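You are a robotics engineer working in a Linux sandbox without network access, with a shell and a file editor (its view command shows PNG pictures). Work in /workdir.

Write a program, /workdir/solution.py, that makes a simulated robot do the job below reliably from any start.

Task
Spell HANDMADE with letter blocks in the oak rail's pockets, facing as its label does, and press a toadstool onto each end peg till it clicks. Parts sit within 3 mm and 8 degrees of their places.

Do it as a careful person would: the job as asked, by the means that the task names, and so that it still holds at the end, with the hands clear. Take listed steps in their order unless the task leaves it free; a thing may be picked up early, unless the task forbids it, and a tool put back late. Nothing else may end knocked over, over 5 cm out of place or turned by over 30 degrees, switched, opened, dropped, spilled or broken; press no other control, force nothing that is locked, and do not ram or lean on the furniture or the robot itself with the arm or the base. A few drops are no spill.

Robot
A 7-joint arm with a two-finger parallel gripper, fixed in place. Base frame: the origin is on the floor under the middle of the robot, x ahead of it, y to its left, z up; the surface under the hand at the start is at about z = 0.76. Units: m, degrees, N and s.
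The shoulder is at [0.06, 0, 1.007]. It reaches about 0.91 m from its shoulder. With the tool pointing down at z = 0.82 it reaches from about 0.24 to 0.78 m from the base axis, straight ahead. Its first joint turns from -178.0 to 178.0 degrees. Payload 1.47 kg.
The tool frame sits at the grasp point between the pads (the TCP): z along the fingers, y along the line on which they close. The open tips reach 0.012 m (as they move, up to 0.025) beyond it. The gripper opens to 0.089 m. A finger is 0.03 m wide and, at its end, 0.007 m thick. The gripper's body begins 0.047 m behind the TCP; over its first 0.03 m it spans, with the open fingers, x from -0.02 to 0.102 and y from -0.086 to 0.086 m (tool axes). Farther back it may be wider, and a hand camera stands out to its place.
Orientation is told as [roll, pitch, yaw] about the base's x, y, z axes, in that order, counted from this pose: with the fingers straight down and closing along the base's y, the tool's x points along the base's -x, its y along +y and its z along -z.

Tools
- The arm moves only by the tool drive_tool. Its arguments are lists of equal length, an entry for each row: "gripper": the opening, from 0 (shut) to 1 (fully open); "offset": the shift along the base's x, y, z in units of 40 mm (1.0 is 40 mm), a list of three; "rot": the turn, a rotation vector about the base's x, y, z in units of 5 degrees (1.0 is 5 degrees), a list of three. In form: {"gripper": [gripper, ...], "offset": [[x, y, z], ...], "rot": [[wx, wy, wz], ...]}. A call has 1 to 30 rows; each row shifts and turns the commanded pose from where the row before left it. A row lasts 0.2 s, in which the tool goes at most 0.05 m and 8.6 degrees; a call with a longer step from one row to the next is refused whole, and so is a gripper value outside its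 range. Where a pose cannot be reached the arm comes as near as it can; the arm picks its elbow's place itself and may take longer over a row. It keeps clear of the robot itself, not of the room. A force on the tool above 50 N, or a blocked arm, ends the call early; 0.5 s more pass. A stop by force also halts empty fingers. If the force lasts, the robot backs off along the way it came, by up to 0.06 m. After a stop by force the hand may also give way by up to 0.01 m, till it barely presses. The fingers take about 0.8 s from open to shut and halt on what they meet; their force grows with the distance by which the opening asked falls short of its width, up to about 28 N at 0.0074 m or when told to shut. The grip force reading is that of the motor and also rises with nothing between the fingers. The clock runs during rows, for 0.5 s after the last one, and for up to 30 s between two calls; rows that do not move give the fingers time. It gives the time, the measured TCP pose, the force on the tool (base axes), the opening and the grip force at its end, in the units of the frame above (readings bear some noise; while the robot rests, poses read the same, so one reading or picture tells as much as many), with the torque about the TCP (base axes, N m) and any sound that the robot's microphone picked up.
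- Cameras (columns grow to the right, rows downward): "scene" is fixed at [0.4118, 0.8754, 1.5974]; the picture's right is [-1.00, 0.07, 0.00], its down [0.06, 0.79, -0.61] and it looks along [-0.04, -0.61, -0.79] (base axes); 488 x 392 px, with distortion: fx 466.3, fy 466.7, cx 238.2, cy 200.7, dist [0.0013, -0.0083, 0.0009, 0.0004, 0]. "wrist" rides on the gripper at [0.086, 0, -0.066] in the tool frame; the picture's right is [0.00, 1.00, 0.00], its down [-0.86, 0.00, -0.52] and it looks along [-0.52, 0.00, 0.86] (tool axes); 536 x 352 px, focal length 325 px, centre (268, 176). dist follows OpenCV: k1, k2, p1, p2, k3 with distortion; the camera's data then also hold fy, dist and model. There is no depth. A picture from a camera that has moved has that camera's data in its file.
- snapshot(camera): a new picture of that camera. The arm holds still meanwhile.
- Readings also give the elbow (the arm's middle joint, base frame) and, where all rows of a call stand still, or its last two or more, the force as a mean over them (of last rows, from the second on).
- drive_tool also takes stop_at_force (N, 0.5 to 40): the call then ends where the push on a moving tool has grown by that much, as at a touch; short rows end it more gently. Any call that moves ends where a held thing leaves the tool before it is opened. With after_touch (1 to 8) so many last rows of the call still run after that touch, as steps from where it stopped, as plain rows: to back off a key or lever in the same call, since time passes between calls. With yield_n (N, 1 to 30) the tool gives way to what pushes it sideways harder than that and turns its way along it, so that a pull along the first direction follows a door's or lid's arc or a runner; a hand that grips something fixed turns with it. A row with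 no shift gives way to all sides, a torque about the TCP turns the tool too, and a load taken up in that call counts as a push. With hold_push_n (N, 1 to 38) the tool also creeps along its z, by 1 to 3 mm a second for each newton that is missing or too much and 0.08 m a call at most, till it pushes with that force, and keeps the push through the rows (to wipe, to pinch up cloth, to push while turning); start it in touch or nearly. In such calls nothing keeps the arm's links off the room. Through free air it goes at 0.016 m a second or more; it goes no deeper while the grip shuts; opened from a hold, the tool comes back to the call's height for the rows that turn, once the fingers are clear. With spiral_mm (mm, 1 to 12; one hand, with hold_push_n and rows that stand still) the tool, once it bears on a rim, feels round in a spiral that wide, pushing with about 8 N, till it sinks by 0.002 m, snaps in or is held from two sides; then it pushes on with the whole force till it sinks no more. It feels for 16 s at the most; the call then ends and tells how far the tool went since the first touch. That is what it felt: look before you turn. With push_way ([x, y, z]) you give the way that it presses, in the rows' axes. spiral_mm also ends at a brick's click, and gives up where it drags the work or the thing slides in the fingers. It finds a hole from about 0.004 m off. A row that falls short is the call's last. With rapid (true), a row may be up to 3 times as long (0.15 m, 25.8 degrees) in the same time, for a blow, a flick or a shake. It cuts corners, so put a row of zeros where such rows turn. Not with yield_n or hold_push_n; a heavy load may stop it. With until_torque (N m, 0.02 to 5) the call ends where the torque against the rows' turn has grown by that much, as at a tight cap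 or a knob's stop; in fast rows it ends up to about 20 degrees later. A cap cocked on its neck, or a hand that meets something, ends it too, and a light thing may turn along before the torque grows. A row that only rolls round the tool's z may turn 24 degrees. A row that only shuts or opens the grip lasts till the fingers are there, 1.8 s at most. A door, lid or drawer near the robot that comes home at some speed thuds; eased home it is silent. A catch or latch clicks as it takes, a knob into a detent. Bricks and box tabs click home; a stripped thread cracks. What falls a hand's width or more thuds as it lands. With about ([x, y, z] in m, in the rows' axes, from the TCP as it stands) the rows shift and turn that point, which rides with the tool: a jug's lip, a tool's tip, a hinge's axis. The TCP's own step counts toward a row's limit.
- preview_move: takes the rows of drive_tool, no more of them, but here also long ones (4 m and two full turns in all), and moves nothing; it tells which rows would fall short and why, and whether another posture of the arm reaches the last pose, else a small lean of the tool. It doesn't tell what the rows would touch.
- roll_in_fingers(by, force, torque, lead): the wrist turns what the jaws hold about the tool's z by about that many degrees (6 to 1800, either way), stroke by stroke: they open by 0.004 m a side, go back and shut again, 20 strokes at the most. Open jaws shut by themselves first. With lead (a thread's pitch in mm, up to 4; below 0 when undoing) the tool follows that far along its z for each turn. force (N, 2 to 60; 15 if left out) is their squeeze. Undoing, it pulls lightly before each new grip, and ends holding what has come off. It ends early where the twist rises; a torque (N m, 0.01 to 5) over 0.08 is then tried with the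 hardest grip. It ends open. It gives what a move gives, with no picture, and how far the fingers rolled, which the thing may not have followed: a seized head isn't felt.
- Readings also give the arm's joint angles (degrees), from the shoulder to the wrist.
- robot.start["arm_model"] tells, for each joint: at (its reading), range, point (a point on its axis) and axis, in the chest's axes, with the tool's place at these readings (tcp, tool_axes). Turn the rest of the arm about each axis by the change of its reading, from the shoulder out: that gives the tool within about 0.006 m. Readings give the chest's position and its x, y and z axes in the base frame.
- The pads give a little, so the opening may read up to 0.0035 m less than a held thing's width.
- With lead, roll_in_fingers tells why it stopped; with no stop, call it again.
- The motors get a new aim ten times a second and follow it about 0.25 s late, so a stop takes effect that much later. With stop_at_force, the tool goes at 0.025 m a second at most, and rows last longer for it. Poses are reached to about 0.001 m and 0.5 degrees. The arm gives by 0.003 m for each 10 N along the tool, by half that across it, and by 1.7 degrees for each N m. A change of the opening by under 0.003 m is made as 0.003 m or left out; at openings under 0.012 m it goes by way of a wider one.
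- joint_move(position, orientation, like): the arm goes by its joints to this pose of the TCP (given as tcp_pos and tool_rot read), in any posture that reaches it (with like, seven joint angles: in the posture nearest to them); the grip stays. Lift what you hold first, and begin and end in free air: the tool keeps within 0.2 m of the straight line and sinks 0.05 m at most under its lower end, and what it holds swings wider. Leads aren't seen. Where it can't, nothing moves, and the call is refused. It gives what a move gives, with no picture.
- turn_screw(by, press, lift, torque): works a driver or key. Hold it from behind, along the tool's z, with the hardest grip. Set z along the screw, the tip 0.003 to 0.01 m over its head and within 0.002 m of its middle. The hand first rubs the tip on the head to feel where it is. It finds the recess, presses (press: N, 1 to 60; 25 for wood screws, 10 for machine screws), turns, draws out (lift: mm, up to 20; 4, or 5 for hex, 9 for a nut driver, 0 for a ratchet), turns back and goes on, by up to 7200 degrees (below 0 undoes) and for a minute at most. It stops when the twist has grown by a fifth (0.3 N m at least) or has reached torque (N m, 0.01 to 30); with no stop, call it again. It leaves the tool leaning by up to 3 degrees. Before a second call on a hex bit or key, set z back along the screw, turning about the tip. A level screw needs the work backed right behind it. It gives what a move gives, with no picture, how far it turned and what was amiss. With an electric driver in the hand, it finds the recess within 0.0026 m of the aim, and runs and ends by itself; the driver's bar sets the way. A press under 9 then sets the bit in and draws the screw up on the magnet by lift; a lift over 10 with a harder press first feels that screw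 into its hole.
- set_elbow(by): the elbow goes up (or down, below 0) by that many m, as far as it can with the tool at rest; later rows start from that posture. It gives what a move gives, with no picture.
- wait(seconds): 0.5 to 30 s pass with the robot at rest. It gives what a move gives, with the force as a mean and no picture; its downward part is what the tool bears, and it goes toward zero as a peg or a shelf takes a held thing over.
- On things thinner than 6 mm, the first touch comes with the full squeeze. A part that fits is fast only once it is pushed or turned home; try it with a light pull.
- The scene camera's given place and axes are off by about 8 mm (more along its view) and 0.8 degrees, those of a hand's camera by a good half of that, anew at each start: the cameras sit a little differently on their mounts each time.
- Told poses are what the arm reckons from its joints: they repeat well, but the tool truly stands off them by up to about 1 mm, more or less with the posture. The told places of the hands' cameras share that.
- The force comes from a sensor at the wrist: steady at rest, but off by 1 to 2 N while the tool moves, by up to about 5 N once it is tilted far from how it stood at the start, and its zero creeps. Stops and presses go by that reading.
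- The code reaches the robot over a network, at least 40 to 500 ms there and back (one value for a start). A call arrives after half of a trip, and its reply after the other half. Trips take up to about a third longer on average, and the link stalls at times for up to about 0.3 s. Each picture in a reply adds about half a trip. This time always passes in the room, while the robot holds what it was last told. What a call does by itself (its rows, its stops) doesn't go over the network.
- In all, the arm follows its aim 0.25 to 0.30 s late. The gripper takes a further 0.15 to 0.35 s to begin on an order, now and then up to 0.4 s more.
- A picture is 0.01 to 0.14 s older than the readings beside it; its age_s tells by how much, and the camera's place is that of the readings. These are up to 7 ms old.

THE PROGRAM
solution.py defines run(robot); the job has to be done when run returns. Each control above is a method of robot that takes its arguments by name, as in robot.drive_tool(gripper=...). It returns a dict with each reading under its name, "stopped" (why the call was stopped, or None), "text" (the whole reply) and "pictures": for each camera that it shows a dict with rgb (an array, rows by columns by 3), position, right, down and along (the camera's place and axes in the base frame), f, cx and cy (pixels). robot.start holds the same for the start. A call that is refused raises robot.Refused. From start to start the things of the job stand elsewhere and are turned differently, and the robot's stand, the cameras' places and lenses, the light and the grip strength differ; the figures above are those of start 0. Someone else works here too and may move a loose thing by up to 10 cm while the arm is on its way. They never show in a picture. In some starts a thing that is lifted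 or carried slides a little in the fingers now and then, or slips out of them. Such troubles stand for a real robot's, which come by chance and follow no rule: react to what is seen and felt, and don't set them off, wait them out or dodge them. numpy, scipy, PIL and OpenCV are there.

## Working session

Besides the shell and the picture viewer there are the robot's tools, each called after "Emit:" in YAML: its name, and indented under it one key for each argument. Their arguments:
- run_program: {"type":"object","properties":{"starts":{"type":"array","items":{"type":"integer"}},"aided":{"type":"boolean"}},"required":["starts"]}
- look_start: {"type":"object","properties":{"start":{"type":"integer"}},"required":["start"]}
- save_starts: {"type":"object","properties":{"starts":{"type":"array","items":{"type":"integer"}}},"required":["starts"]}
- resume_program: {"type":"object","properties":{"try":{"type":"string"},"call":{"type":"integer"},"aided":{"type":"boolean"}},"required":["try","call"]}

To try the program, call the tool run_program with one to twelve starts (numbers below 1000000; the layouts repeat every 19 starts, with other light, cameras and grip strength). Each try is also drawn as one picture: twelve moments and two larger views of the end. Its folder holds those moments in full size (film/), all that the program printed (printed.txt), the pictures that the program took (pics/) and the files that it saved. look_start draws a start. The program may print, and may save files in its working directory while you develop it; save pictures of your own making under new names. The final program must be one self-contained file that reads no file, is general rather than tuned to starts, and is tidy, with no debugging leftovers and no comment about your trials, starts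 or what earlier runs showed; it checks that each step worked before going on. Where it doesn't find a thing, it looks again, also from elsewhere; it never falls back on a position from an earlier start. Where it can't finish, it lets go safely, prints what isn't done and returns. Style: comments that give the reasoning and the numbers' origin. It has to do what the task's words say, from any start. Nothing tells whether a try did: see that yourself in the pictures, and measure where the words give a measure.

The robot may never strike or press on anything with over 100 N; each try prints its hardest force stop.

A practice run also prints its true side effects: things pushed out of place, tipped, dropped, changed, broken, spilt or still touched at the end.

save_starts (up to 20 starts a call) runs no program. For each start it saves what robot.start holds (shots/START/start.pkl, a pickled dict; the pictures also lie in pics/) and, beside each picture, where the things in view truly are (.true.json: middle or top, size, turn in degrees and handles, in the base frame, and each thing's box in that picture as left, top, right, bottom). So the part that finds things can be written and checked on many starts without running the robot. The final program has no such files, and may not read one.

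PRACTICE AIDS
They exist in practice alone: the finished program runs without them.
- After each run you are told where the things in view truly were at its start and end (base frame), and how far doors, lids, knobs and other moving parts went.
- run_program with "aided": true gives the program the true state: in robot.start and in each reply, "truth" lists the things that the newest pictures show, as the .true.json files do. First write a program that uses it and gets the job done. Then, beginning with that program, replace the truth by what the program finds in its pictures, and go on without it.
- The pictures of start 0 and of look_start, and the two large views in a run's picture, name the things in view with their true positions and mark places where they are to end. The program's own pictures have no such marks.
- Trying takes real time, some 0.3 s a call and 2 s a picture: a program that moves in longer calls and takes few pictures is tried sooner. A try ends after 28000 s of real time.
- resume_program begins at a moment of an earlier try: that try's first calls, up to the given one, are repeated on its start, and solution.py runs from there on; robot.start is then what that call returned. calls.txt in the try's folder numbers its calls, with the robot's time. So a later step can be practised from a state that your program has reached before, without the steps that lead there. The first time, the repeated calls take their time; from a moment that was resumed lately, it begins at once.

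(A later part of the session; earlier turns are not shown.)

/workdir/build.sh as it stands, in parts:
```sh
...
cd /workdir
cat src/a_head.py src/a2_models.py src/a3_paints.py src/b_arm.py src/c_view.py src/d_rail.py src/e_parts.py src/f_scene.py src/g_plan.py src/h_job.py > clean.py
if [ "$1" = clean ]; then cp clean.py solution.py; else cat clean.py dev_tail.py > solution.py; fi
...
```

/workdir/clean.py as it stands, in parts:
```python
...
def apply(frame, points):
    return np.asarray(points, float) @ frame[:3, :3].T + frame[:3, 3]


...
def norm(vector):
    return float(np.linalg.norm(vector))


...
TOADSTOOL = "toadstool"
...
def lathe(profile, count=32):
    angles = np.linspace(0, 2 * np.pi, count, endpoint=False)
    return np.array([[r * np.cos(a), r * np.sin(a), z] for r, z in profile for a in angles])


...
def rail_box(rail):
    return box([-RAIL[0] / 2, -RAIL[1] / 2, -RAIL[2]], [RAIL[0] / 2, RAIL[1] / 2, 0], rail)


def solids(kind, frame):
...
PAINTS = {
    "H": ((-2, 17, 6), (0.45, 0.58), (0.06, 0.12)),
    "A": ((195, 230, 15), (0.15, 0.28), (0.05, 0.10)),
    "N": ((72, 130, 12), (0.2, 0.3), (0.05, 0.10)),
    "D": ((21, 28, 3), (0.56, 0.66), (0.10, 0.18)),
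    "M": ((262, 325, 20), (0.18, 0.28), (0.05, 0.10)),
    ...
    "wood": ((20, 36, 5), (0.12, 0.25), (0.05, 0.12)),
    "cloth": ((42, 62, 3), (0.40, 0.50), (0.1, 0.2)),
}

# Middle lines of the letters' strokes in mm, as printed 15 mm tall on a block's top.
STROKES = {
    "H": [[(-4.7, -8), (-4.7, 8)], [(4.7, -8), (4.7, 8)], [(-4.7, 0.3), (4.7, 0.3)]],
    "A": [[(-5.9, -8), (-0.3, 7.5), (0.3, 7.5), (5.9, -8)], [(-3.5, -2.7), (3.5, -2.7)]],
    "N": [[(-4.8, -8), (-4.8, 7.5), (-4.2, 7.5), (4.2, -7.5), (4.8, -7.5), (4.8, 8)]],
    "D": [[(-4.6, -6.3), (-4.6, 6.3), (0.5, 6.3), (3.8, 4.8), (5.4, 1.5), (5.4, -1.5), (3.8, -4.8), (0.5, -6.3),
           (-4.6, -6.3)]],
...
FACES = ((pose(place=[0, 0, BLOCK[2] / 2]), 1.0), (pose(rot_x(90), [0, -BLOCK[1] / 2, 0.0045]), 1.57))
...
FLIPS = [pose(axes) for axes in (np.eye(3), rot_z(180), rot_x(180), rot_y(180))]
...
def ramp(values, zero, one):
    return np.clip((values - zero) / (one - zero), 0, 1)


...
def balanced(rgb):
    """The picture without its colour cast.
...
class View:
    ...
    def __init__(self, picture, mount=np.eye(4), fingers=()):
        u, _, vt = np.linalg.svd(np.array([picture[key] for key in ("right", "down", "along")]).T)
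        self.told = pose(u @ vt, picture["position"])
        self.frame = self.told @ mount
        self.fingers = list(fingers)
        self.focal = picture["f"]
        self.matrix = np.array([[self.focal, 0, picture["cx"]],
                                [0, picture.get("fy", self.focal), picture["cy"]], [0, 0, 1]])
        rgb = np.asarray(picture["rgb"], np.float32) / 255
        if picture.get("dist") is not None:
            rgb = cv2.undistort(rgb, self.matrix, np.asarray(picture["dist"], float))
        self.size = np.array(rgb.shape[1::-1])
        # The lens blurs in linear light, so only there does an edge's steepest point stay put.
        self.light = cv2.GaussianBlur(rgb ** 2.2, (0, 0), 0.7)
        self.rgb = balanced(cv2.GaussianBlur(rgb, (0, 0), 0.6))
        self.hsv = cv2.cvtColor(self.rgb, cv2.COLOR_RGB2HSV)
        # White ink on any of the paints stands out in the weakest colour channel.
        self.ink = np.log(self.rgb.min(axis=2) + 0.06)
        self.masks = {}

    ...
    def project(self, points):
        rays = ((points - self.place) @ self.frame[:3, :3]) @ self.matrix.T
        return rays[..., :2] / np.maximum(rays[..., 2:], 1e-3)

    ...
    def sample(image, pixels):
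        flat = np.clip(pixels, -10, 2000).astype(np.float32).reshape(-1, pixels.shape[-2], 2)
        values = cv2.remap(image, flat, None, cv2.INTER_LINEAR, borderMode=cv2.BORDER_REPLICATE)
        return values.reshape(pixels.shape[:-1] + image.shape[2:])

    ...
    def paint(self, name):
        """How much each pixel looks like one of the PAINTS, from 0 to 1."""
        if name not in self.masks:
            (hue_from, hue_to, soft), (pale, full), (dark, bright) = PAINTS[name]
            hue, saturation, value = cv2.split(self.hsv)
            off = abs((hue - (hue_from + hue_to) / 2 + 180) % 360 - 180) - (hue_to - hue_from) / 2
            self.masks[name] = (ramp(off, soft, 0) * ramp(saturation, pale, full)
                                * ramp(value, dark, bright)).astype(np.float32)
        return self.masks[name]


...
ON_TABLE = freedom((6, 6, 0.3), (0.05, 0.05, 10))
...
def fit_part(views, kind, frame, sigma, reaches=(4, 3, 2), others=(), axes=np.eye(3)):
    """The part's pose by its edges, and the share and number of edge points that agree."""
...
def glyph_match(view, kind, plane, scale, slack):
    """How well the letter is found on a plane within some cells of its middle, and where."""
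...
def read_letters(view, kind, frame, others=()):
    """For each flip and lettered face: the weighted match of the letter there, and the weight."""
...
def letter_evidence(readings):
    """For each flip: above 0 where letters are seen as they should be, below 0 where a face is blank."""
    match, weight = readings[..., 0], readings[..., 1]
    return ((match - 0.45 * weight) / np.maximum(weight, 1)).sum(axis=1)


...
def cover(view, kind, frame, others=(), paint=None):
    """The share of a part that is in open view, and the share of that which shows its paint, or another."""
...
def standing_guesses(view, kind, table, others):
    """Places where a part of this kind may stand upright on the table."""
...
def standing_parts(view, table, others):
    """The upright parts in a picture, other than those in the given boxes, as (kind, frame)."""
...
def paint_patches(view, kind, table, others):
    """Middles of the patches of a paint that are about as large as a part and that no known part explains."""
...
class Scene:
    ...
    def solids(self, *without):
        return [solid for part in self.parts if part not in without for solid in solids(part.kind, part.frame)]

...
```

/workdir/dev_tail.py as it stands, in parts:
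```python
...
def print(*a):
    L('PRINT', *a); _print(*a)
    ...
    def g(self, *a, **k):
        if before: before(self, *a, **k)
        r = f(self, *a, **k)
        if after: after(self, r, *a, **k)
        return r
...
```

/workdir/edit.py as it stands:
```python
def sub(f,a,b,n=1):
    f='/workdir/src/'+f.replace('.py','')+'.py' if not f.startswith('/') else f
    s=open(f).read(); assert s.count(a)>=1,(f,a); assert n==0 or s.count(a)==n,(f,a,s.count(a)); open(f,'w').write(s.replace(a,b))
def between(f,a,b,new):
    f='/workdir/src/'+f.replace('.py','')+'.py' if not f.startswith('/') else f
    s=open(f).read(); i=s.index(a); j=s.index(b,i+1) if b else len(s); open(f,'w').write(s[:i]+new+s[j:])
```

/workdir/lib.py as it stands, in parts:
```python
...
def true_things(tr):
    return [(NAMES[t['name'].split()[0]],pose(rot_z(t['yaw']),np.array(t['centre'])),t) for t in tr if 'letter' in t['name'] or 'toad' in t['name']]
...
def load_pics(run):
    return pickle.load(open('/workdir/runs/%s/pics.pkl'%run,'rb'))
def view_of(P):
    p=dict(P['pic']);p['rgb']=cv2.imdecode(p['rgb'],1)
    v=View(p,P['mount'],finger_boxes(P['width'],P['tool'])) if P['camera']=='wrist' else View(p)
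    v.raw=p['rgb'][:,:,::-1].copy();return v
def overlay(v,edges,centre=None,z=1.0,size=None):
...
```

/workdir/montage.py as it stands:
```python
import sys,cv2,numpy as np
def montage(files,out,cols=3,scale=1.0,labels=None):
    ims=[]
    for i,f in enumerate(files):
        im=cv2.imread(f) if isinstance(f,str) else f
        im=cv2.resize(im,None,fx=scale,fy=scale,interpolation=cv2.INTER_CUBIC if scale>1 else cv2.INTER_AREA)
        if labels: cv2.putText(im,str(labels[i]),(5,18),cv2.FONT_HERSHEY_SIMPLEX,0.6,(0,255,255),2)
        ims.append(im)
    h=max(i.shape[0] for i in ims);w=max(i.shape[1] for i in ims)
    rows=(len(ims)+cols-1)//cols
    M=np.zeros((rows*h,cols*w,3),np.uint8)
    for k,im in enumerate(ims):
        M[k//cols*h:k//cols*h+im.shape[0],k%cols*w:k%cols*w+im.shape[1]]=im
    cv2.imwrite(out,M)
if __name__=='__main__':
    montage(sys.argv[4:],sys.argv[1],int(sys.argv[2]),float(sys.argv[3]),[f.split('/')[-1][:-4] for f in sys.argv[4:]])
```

View /workdir/v/a.png

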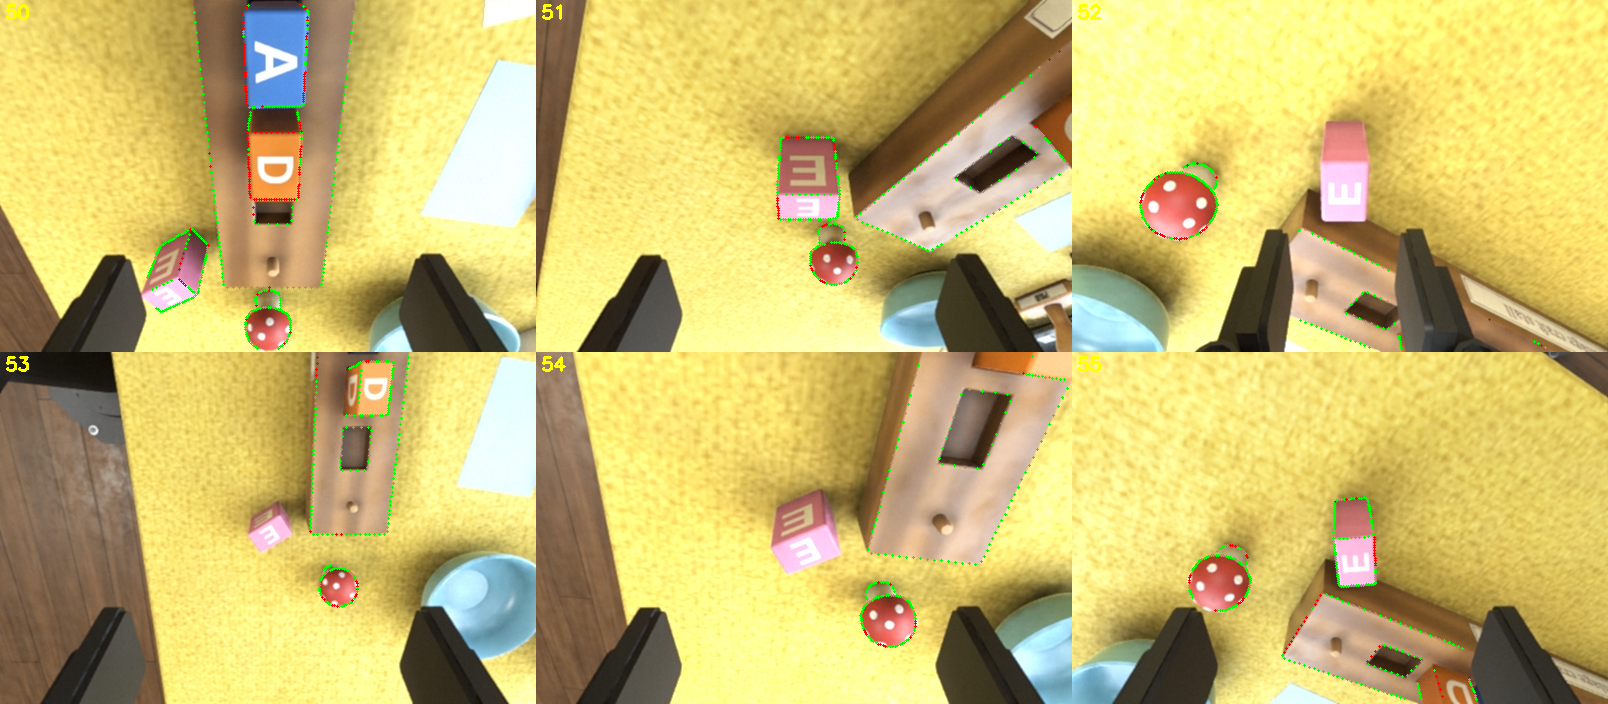

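```bash
cd /workdir; cat > t41.py <<'EOF'
"""paint share of each kind in survey views, by run"""
from lib import *
import os
from multiprocessing import Pool
def one(run):
    P=load_pics(run); mount=P[14]['mount']; rail=P[14]['rail']; out=collections.defaultdict(list); top=collections.defaultdict(list)
    parts=[(k,f) for k,f,s,h in P[14]['parts'] if not h]
    for k,f,t in true_things(sum([p['truth'] or [] for p in P[2:13]],[])):
        if all(norm((f-g)[:2,3])>.015 for _,g in parts): parts.append((k,f))
    for p in P[2:13]:
        p['mount']=mount; v=view_of(p)
        for i,(k,f) in enumerate(parts):
            others=[rail_box(rail)]+[s for j,(k2,f2) in enumerate(parts) if j!=i for s in solids(k2,f2)]
            sh,pa=cover(v,k,f,others)
            if sh>.8:
                out[k].append(pa)
                pts=apply(f,[[x,y,.025] for x in (-.013,.013) for y in (-.007,0,.007)]) if k!=TOADSTOOL else apply(f,lathe([(.012,.018)],8))
                hsv=v.sample(v.hsv,v.project(pts)); hsv[:,0]=(hsv[:,0]+(k in 'HE' or k==TOADSTOOL)*180)%360-(k in 'HE' or k==TOADSTOOL)*180; top[k].append(np.median(hsv,axis=0))
    return run,out,top
runs=[r for r in sorted(os.listdir('runs')) if r.startswith(tuple(sys.argv[1:]))]
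with Pool(2) as pool: R=pool.map(one,runs)
K=[*STROKES,TOADSTOOL]; print(' '*13,*['%-9s'%k for k in K])
for run,out,top in R: print(run.ljust(13),*['%.2f/%.2f'%(min(out[k]),np.median(out[k])) if out[k] else '    -    ' for k in K])
for k in K: print(k[:4],*np.percentile(sum([t[k] for _,_,t in R],[]),[0,3,50,97,100],axis=0).T,PAINTS[k])
EOF
python3 t41.py 030
```

```text
              H         A         N         D         M         E         F         W         toadstool
030_start114  0.63/0.66 0.64/0.76 0.82/0.86 0.52/0.69 0.58/0.67 0.72/0.79 0.64/0.69 0.56/0.64 0.73/0.78
030_start216  0.66/0.73 0.59/0.67 0.75/0.81 0.69/0.72 0.61/0.71 0.77/0.80 0.49/0.60 0.75/0.80 0.74/0.79
030_start243  0.64/0.69 0.52/0.70 0.73/0.78 0.51/0.70 0.47/0.63 0.59/0.73 0.48/0.61 0.66/0.71 0.66/0.73
030_start250  0.53/0.63 0.58/0.64 0.72/0.78 0.50/0.63 0.49/0.54 0.74/0.79 0.59/0.68 0.55/0.55 0.66/0.71
030_start274  0.54/0.73 0.63/0.74 0.79/0.83 0.61/0.73 0.37/0.61 0.66/0.68 0.56/0.65 0.78/0.79 0.70/0.77
030_start286  0.72/0.72 0.70/0.75 0.87/0.88 0.52/0.69 0.61/0.63 0.72/0.77 0.59/0.67 0.18/0.45 0.72/0.79
030_start305  0.67/0.68 0.63/0.70 0.83/0.86 0.68/0.69 0.59/0.60 0.73/0.79 0.56/0.64 0.65/0.68 0.70/0.76
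030_start306  0.57/0.72 0.56/0.71 0.72/0.77 0.24/0.68 0.44/0.58 0.68/0.76 0.56/0.68 0.29/0.32 0.69/0.74
030_start331  0.56/0.70 0.53/0.74 0.78/0.82 0.00/0.34 0.30/0.51 0.39/0.46 0.43/0.67 0.30/0.49 0.59/0.73
030_start339  0.59/0.74 0.64/0.68 0.67/0.82 0.24/0.39 0.56/0.65 0.73/0.74 0.60/0.71 0.20/0.24 0.69/0.75
030_start342  0.57/0.60 0.62/0.72 0.76/0.81 0.48/0.70 0.44/0.65 0.71/0.80 0.56/0.67 0.66/0.71 0.65/0.72
030_start357  0.59/0.62 0.48/0.66 0.71/0.76 0.50/0.66 0.45/0.53 0.57/0.77 0.51/0.53 0.52/0.62 0.62/0.69
H [ 1.84  2.72  4.53 13.33 14.25] [0.48 0.49 0.62 0.69 0.69] [0.53 0.56 0.8  1.02 1.03] ((-2, 17, 6), (0.45, 0.58), (0.06, 0.12))
A [209.53 213.2  216.2  218.8  220.6 ] [0.36 0.46 0.54 0.59 0.62] [0.47 0.48 0.68 0.91 0.95] ((195, 230, 15), (0.15, 0.28), (0.05, 0.1))
N [103.2  106.31 113.11 118.39 120.41] [0.23 0.3  0.41 0.46 0.47] [0.45 0.46 0.65 0.88 0.92] ((72, 130, 12), (0.2, 0.3), (0.05, 0.1))
D [23.15 23.92 26.13 39.5  44.42] [0.39 0.48 0.69 0.76 0.78] [0.45 0.7  0.88 1.04 1.15] ((21, 28, 3), (0.56, 0.66), (0.1, 0.18))
M [272.12 273.4  277.93 285.88 301.25] [0.26 0.31 0.39 0.44 0.45] [0.41 0.43 0.56 0.81 0.84] ((262, 325, 20), (0.18, 0.28), (0.05, 0.1))
E [-34.94 -32.02 -16.97 -13.09  -3.43] [0.09 0.13 0.35 0.38 0.39] [0.73 0.75 0.97 1.11 1.15] ((-35, 7, 8), (0.1, 0.2), (0.15, 0.25))
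F [158.03 166.55 175.46 179.75 182.58] [0.3  0.41 0.49 0.54 0.55] [0.44 0.46 0.63 0.8  0.85] ((150, 186, 10), (0.2, 0.32), (0.05, 0.1))
W [ 16.65  25.62  44.35 260.07 268.97] [0.02 0.02 0.05 0.32 0.35] [0.18 0.18 0.25 0.35 0.38] ((0, 360, 1), (0.8, 0.7), (0.36, 0.26))
toad [ 3.92  4.09  6.36 14.46 16.64] [0.46 0.49 0.59 0.64 0.66] [0.51 0.53 0.71 0.95 1.01] ((-4, 14, 6), (0.35, 0.48), (0.08, 0.15))
```

```bash
cd /workdir; cat > t42.py <<'EOF'
"""standing-part detection per kind in survey + hover views: found/expected, and false finds"""
from lib import *
import os
from multiprocessing import Pool
def one(run):
    P=load_pics(run); mount=P[14]['mount']; rail=P[14]['rail']; hit=collections.Counter(); n=collections.Counter(); false=[]
    parts=[(k,f) for k,f,s,h in P[14]['parts'] if not h]
    for k,f,t in true_things(sum([p['truth'] or [] for p in P[2:13]],[])):
        if all(norm((f-g)[:2,3])>.015 for _,g in parts): parts.append((k,f))
    fp=0
    for p in P[2:14]:
        p['mount']=mount; v=view_of(p); F=standing_parts(v,rail[2,3]-.04,[rail_box(rail)])
        for i,(k,f) in enumerate(parts):
            others=[rail_box(rail)]+[s for j,(k2,f2) in enumerate(parts) if j!=i for s in solids(k2,f2)]
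            if cover(v,k,f,others)[0]>.8: n[k]+=1; hit[k]+=any(k2==k and norm((f-g)[:2,3])<.012 for k2,g in F)
        false+=[(k,np.round(g[:2,3],2)) for k,g in F if not any(k2==k and norm((f-g)[:2,3])<.02 for k2,f in parts)]
        fp+=sum(len(list(paint_patches(v,k,.76,[s for k2,f2 in parts for s in solids(k2,f2)]))) for k in 'DE')
    return run,hit,n,false,fp
runs=[r for r in sorted(os.listdir('runs')) if r.startswith(tuple(sys.argv[1:]))]
with Pool(2) as pool: R=pool.map(one,runs)
K=[*STROKES,TOADSTOOL]; print(' '*13,*['%-5s'%k[:4] for k in K])
for run,hit,n,false,fp in R: print(run.ljust(13),*['%2d/%-2d'%(hit[k],n[k]) for k in K],fp,false)
print('all'.ljust(13),*['%.2f '%(sum(r[1][k] for r in R)/sum(r[2][k] for r in R)) for k in K])
EOF
python3 t42.py 030; cat > e.py <<'EOF'
from edit import *
sub('a3_paints','''    "cloth": ((42, 62, 3), (0.40, 0.50), (0.1, 0.2)),
}
''','''    "cloth": ((42, 62, 3), (0.40, 0.50), (0.1, 0.2)),
}
# Overexposure cuts off the red of the two lightest paints, and it turns black to grey.
OVEREXPOSED = {
    "D": ((21, 39, 3), (0.40, 0.52), (0.94, 0.98)),
    "E": ((-55, 7, 8), (0.05, 0.12), (0.94, 0.98)),
    "W": ((0, 360, 1), (0.45, 0.35), (0.50, 0.42)),
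}
''')
between('c_view','''        if name not in self.masks:''','''        return self.masks[name]''','''        def likeness(hues, saturations, values):
            (hue_from, hue_to, soft), (hue, saturation, value) = hues, cv2.split(self.hsv)
            off = abs((hue - (hue_from + hue_to) / 2 + 180) % 360 - 180) - (hue_to - hue_from) / 2
            return np.float32(ramp(off, soft, 0) * ramp(saturation, *saturations) * ramp(value, *values))

        if name not in self.masks:
            self.masks[name] = np.max([likeness(*looks[name]) for looks in (PAINTS, OVEREXPOSED) if name in looks], 0)
''')
sub('c_view','''        self.rgb = balanced(cv2.GaussianBlur(rgb, (0, 0), 0.6))
        self.hsv = cv2.cvtColor(self.rgb, cv2.COLOR_RGB2HSV)
''','''        smooth = cv2.GaussianBlur(rgb, (0, 0), 0.6)
        self.rgb = balanced(smooth)
        # The value is that before balancing, so that 1 means overexposed.
        self.hsv = np.dstack([cv2.cvtColor(self.rgb, cv2.COLOR_RGB2HSV)[..., :2], smooth.max(axis=2)])
''')
EOF
python3 e.py; python3 t42.py 030; python3 t41.py 030_start3 030_start286 | head -9
```

```text
              H     A     N     D     M     E     F     W     toad 
030_start114   5/6   6/6   6/6   9/9   4/4   3/6   4/4   3/3   6/6  5 []
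030_start216   6/6   8/8   4/4   5/6   3/5   2/3   4/5   4/4   7/8  5 []
030_start243   2/3  10/10  5/5  10/10  3/4   4/4   3/4   5/5   9/9  4 []
030_start250   5/6   7/8   5/5   6/7   2/2   5/5   3/5   3/3   8/8  6 []
030_start274   5/5   9/9   7/7   9/10  4/6   4/4   4/5   4/4   8/8  5 [('W', array([0.29, 0.22]))]
030_start286   2/2   7/7   6/6   5/5   3/3   3/4   5/5   2/3  10/10 8 []
030_start305   4/4   9/9   6/6   4/4   2/2   4/4   5/5   3/3   7/8  5 []
030_start306   4/5   8/9   5/6   5/7   4/4   3/6   6/6   1/3   8/9  7 []
030_start331   6/6   8/9   7/7   1/10  3/5   0/5   4/6   2/3   6/7  5 []
030_start339   3/4   4/4   4/5   2/5   4/4   5/5   5/5   0/2   7/8  5 []
030_start342   5/6   6/7   5/7  10/10  4/4   6/6   3/4   3/3   6/6  5 []
030_start357   2/3  10/10  5/5   9/10  3/4   4/4   3/4   5/5   9/9  5 []
all           0.88  0.96  0.94  0.81  0.83  0.77  0.84  0.85  0.95 
              H     A     N     D     M     E     F     W     toad 
030_start114   5/6   6/6   6/6   9/9   4/4   3/6   4/4   3/3   6/6  5 []
030_start216   6/6   8/8   4/4   5/6   3/5   2/3   4/5   4/4   7/8  5 []
030_start243   2/3  10/10  5/5  10/10  3/4   4/4   3/4   4/5   9/9  4 []
030_start250   5/6   7/8   5/5   6/7   2/2   5/5   3/5   3/3   8/8  6 []
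030_start274   5/5   9/9   7/7   9/10  4/6   4/4   4/5   4/4   8/8  5 [('W', array([0.29, 0.22]))]
030_start286   2/2   7/7   6/6   5/5   3/3   3/4   5/5   3/3  10/10 8 []
030_start305   4/4   9/9   6/6   4/4   2/2   4/4   5/5   3/3   7/8  5 []
030_start306   4/5   8/9   5/6   6/7   4/4   4/6   6/6   3/3   8/9  7 []
030_start331   6/6   8/9   7/7   8/10  3/5   0/5   4/6   3/3   6/7  5 []
030_start339   3/4   4/4   4/5   5/5   4/4   5/5   5/5   2/2   7/8  5 []
030_start342   5/6   6/7   5/7  10/10  4/4   6/6   3/4   3/3   6/6  5 []
030_start357   2/3  10/10  5/5   9/10  3/4   4/4   3/4   5/5   9/9  5 []
all           0.88  0.96  0.94  0.92  0.83  0.79  0.84  0.98  0.95 
              H         A         N         D         M         E         F         W         toadstool
030_start286  0.72/0.72 0.70/0.75 0.87/0.88 0.66/0.70 0.61/0.63 0.74/0.78 0.59/0.67 0.63/0.74 0.72/0.79
030_start305  0.67/0.68 0.63/0.70 0.83/0.86 0.68/0.69 0.59/0.60 0.76/0.80 0.56/0.64 0.71/0.75 0.70/0.76
030_start306  0.57/0.72 0.56/0.71 0.72/0.77 0.58/0.73 0.44/0.58 0.70/0.77 0.56/0.68 0.58/0.63 0.69/0.74
030_start331  0.56/0.70 0.53/0.74 0.78/0.82 0.37/0.56 0.30/0.51 0.48/0.59 0.43/0.67 0.65/0.66 0.59/0.73
030_start339  0.59/0.74 0.64/0.68 0.67/0.82 0.57/0.71 0.56/0.65 0.74/0.76 0.60/0.71 0.54/0.56 0.69/0.75
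030_start342  0.57/0.60 0.62/0.72 0.76/0.81 0.48/0.70 0.44/0.65 0.72/0.80 0.56/0.67 0.72/0.74 0.65/0.72
030_start357  0.59/0.62 0.48/0.66 0.71/0.76 0.50/0.66 0.45/0.53 0.57/0.77 0.51/0.53 0.68/0.70 0.62/0.69
H [ 3.14  3.49  4.97 13.16 14.25] [0.5  0.53 0.62 0.69 0.69] [0.56 0.58 0.89 1.   1.  ] ((-2, 17, 6), (0.45, 0.58), (0.06, 0.12))
```

```bash
cd /workdir; grep -n "NEW [MW]\|GONE\|part [MW]" runs/030_start274/log.txt | cut -c1-120; cat > t43.py <<'EOF'
from lib import *
from montage import montage
ims=[];labs=[]
for run,kind in (('030_start274','M'),('030_start274','W'),('030_start331','E'),('030_start114','E'),('030_start331','M')):
    P=load_pics(run); mount=P[14]['mount']; rail=P[14]['rail']
    f=[f for k,f,t in true_things(sum([p['truth'] or [] for p in P[2:13]],[])) if k==kind][0]
    c=0
    for n in range(2,14):
        P[n]['mount']=mount; v=view_of(P[n])
        if cover(v,kind,f,[rail_box(rail)])[0]<.8: continue
        G=[g for g in standing_guesses(v,kind,rail[2,3]-.04,[rail_box(rail)]) if norm((g-f)[:2,3])<.012]
        fr,share,count=fit_part([v],kind,G[0] if G else f,ON_TABLE,(5,4,3,2),[rail_box(rail)])
        pts=apply(fr,[[x,y,.025] for x in (-.013,.013) for y in (-.007,0,.007)])
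        print(run,kind,n,'guess',len(G),'share %.2f'%share,count,'painted %.2f asW %.2f asM %.2f'%tuple(cover(v,kind,fr,[],p)[1] for p in (kind,'W','M')),'match',np.round([glyph_match(v,kind,fr@F@FACES[0][0],1,2)[0] for F in FLIPS[:2]],2),'ev %.2f'%letter_evidence(read_letters(v,kind,fr))[:2].max(),np.median(v.sample(v.hsv,v.project(pts)),axis=0))
        if c<6: ims.append(overlay(v,[],v.project(f[:3,3]),2.5,(220,200))); labs.append(n); c+=1
    while c<6: ims.append(np.zeros((200,220,3),np.uint8)); labs.append(''); c+=1
montage(ims,'v/a.png',6,1.0,labs)
EOF
python3 t43.py
```

```text
35:    NEW M [  37.4 -134.1  -15. ][ -0.    0.  -99.1]
36:    NEW W [-300.   -95.1  -15. ][0.  0.  6.4]
48:   part M None [  37.6 -133.7  -15. ][ -0.    0.  -99.6] margin 0.83 d 0.27
49:   part W None [-300.5  -95.2  -15.1][-0.   0.   6.2] margin 0.48 d 0.33
393:   part M 4 [22.  0. 13.][ 0.  0. -0.] margin 0.83 d inf
394:   part W None [-299.7  -92.4  -14.7][-0.   0.   5.1] margin 0.66 d 0.21
030_start274 M 4 guess 1 share 0.89 54 painted 0.48 asW 0.66 asM 0.48 match [0.96 0.52] ev 0.62 [275.65   0.41   0.47]
030_start274 M 6 guess 1 share 0.85 46 painted 0.37 asW 0.82 asM 0.37 match [0.94 0.52] ev 0.33 [275.42   0.44   0.43]
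030_start274 M 7 guess 1 share 0.97 90 painted 0.52 asW 0.74 asM 0.52 match [0.96 0.47] ev 0.86 [279.55   0.42   0.45]
030_start274 M 8 guess 1 share 0.93 51 painted 0.73 asW 0.68 asM 0.73 match [0.98 0.54] ev 0.00 [274.05   0.43   0.46]
030_start274 M 9 guess 1 share 0.81 59 painted 0.72 asW 0.69 asM 0.72 match [0.96 0.55] ev 0.09 [275.64   0.43   0.47]
030_start274 M 10 guess 1 share 0.95 61 painted 0.72 asW 0.37 asM 0.72 match [0.99 0.52] ev 0.54 [272.13   0.45   0.5 ]
030_start274 W 6 guess 1 share 0.95 57 painted 0.82 asW 0.82 asM 0.00 match [0.94 0.21] ev 0.49 [241.76   0.04   0.18]
030_start274 W 10 guess 1 share 0.96 52 painted 0.79 asW 0.79 asM 0.00 match [0.85 0.44] ev 0.01 [44.08  0.19  0.18]
030_start274 W 11 guess 1 share 0.95 55 painted 0.90 asW 0.90 asM 0.00 match [0.93 0.37] ev 0.16 [263.7    0.09   0.19]
030_start274 W 12 guess 1 share 1.00 57 painted 0.84 asW 0.84 asM 0.00 match [0.93 0.2 ] ev 0.48 [261.18   0.05   0.19]
030_start331 E 3 guess 0 share 0.86 83 painted 0.63 asW 0.01 asM 0.02 match [0.37 0.2 ] ev 0.00 [332.17   0.14   1.  ]
030_start331 E 4 guess 0 share 0.86 64 painted 0.52 asW 0.00 asM 0.01 match [0.02 0.02] ev 0.05 [334.27   0.1    1.  ]
030_start331 E 7 guess 0 share 0.70 49 painted 0.63 asW 0.00 asM 0.03 match [0.78 0.69] ev 0.00 [333.87   0.25   0.99]
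030_start331 E 8 guess 0 share 0.89 62 painted 0.61 asW 0.00 asM 0.04 match [0. 0.] ev -0.45 [343.33   0.09   1.  ]
030_start331 E 9 guess 0 share 0.84 52 painted 0.84 asW 0.00 asM 0.12 match [0.9  0.71] ev 0.45 [335.33   0.27   1.  ]
030_start331 E 13 guess 0 share 0.93 125 painted 0.83 asW 0.01 asM 0.03 match [0.91 0.52] ev 0.46 [315.27   0.16   1.  ]
030_start114 E 3 guess 1 share 0.53 68 painted 0.77 asW 0.05 asM 0.00 match [0.91 0.65] ev 0.46 [346.54   0.33   0.83]
030_start114 E 4 guess 1 share 0.98 61 painted 0.80 asW 0.04 asM 0.00 match [0.94 0.71] ev 0.36 [345.06   0.34   0.87]
030_start114 E 7 guess 0 share 0.93 55 painted 0.85 asW 0.04 asM 0.00 match [0. 0.] ev -0.05 [355.34   0.25   1.  ]
030_start114 E 8 guess 0 share 0.98 83 painted 0.76 asW 0.00 asM 0.01 match [0.92 0.68] ev 0.47 [344.04   0.37   0.97]
030_start114 E 9 guess 1 share 0.98 58 painted 0.73 asW 0.01 asM 0.00 match [0.83 0.54] ev 0.43 [345.73   0.37   0.95]
030_start114 E 10 guess 1 share 0.94 75 painted 0.75 asW 0.03 asM 0.03 match [0.96 0.69] ev 0.51 [342.84   0.35   0.89]
030_start331 M 4 guess 1 share 0.92 59 painted 0.39 asW 0.25 asM 0.39 match [0.91 0.55] ev 0.60 [279.74   0.37   0.88]
030_start331 M 6 guess 0 share 0.62 23 painted 0.34 asW 0.61 asM 0.34 match [0.46 0.36] ev 0.37 [286.24   0.35   0.73]
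030_start331 M 7 guess 1 share 0.88 87 painted 0.51 asW 0.41 asM 0.51 match [0.97 0.51] ev 0.90 [277.85   0.41   0.77]
030_start331 M 9 guess 1 share 0.83 62 painted 0.67 asW 0.35 asM 0.67 match [0.9  0.58] ev 0.07 [280.15   0.39   0.78]
030_start331 M 10 guess 1 share 0.85 57 painted 0.68 asW 0.01 asM 0.68 match [0.97 0.55] ev 0.52 [277.87   0.41   0.74]
```

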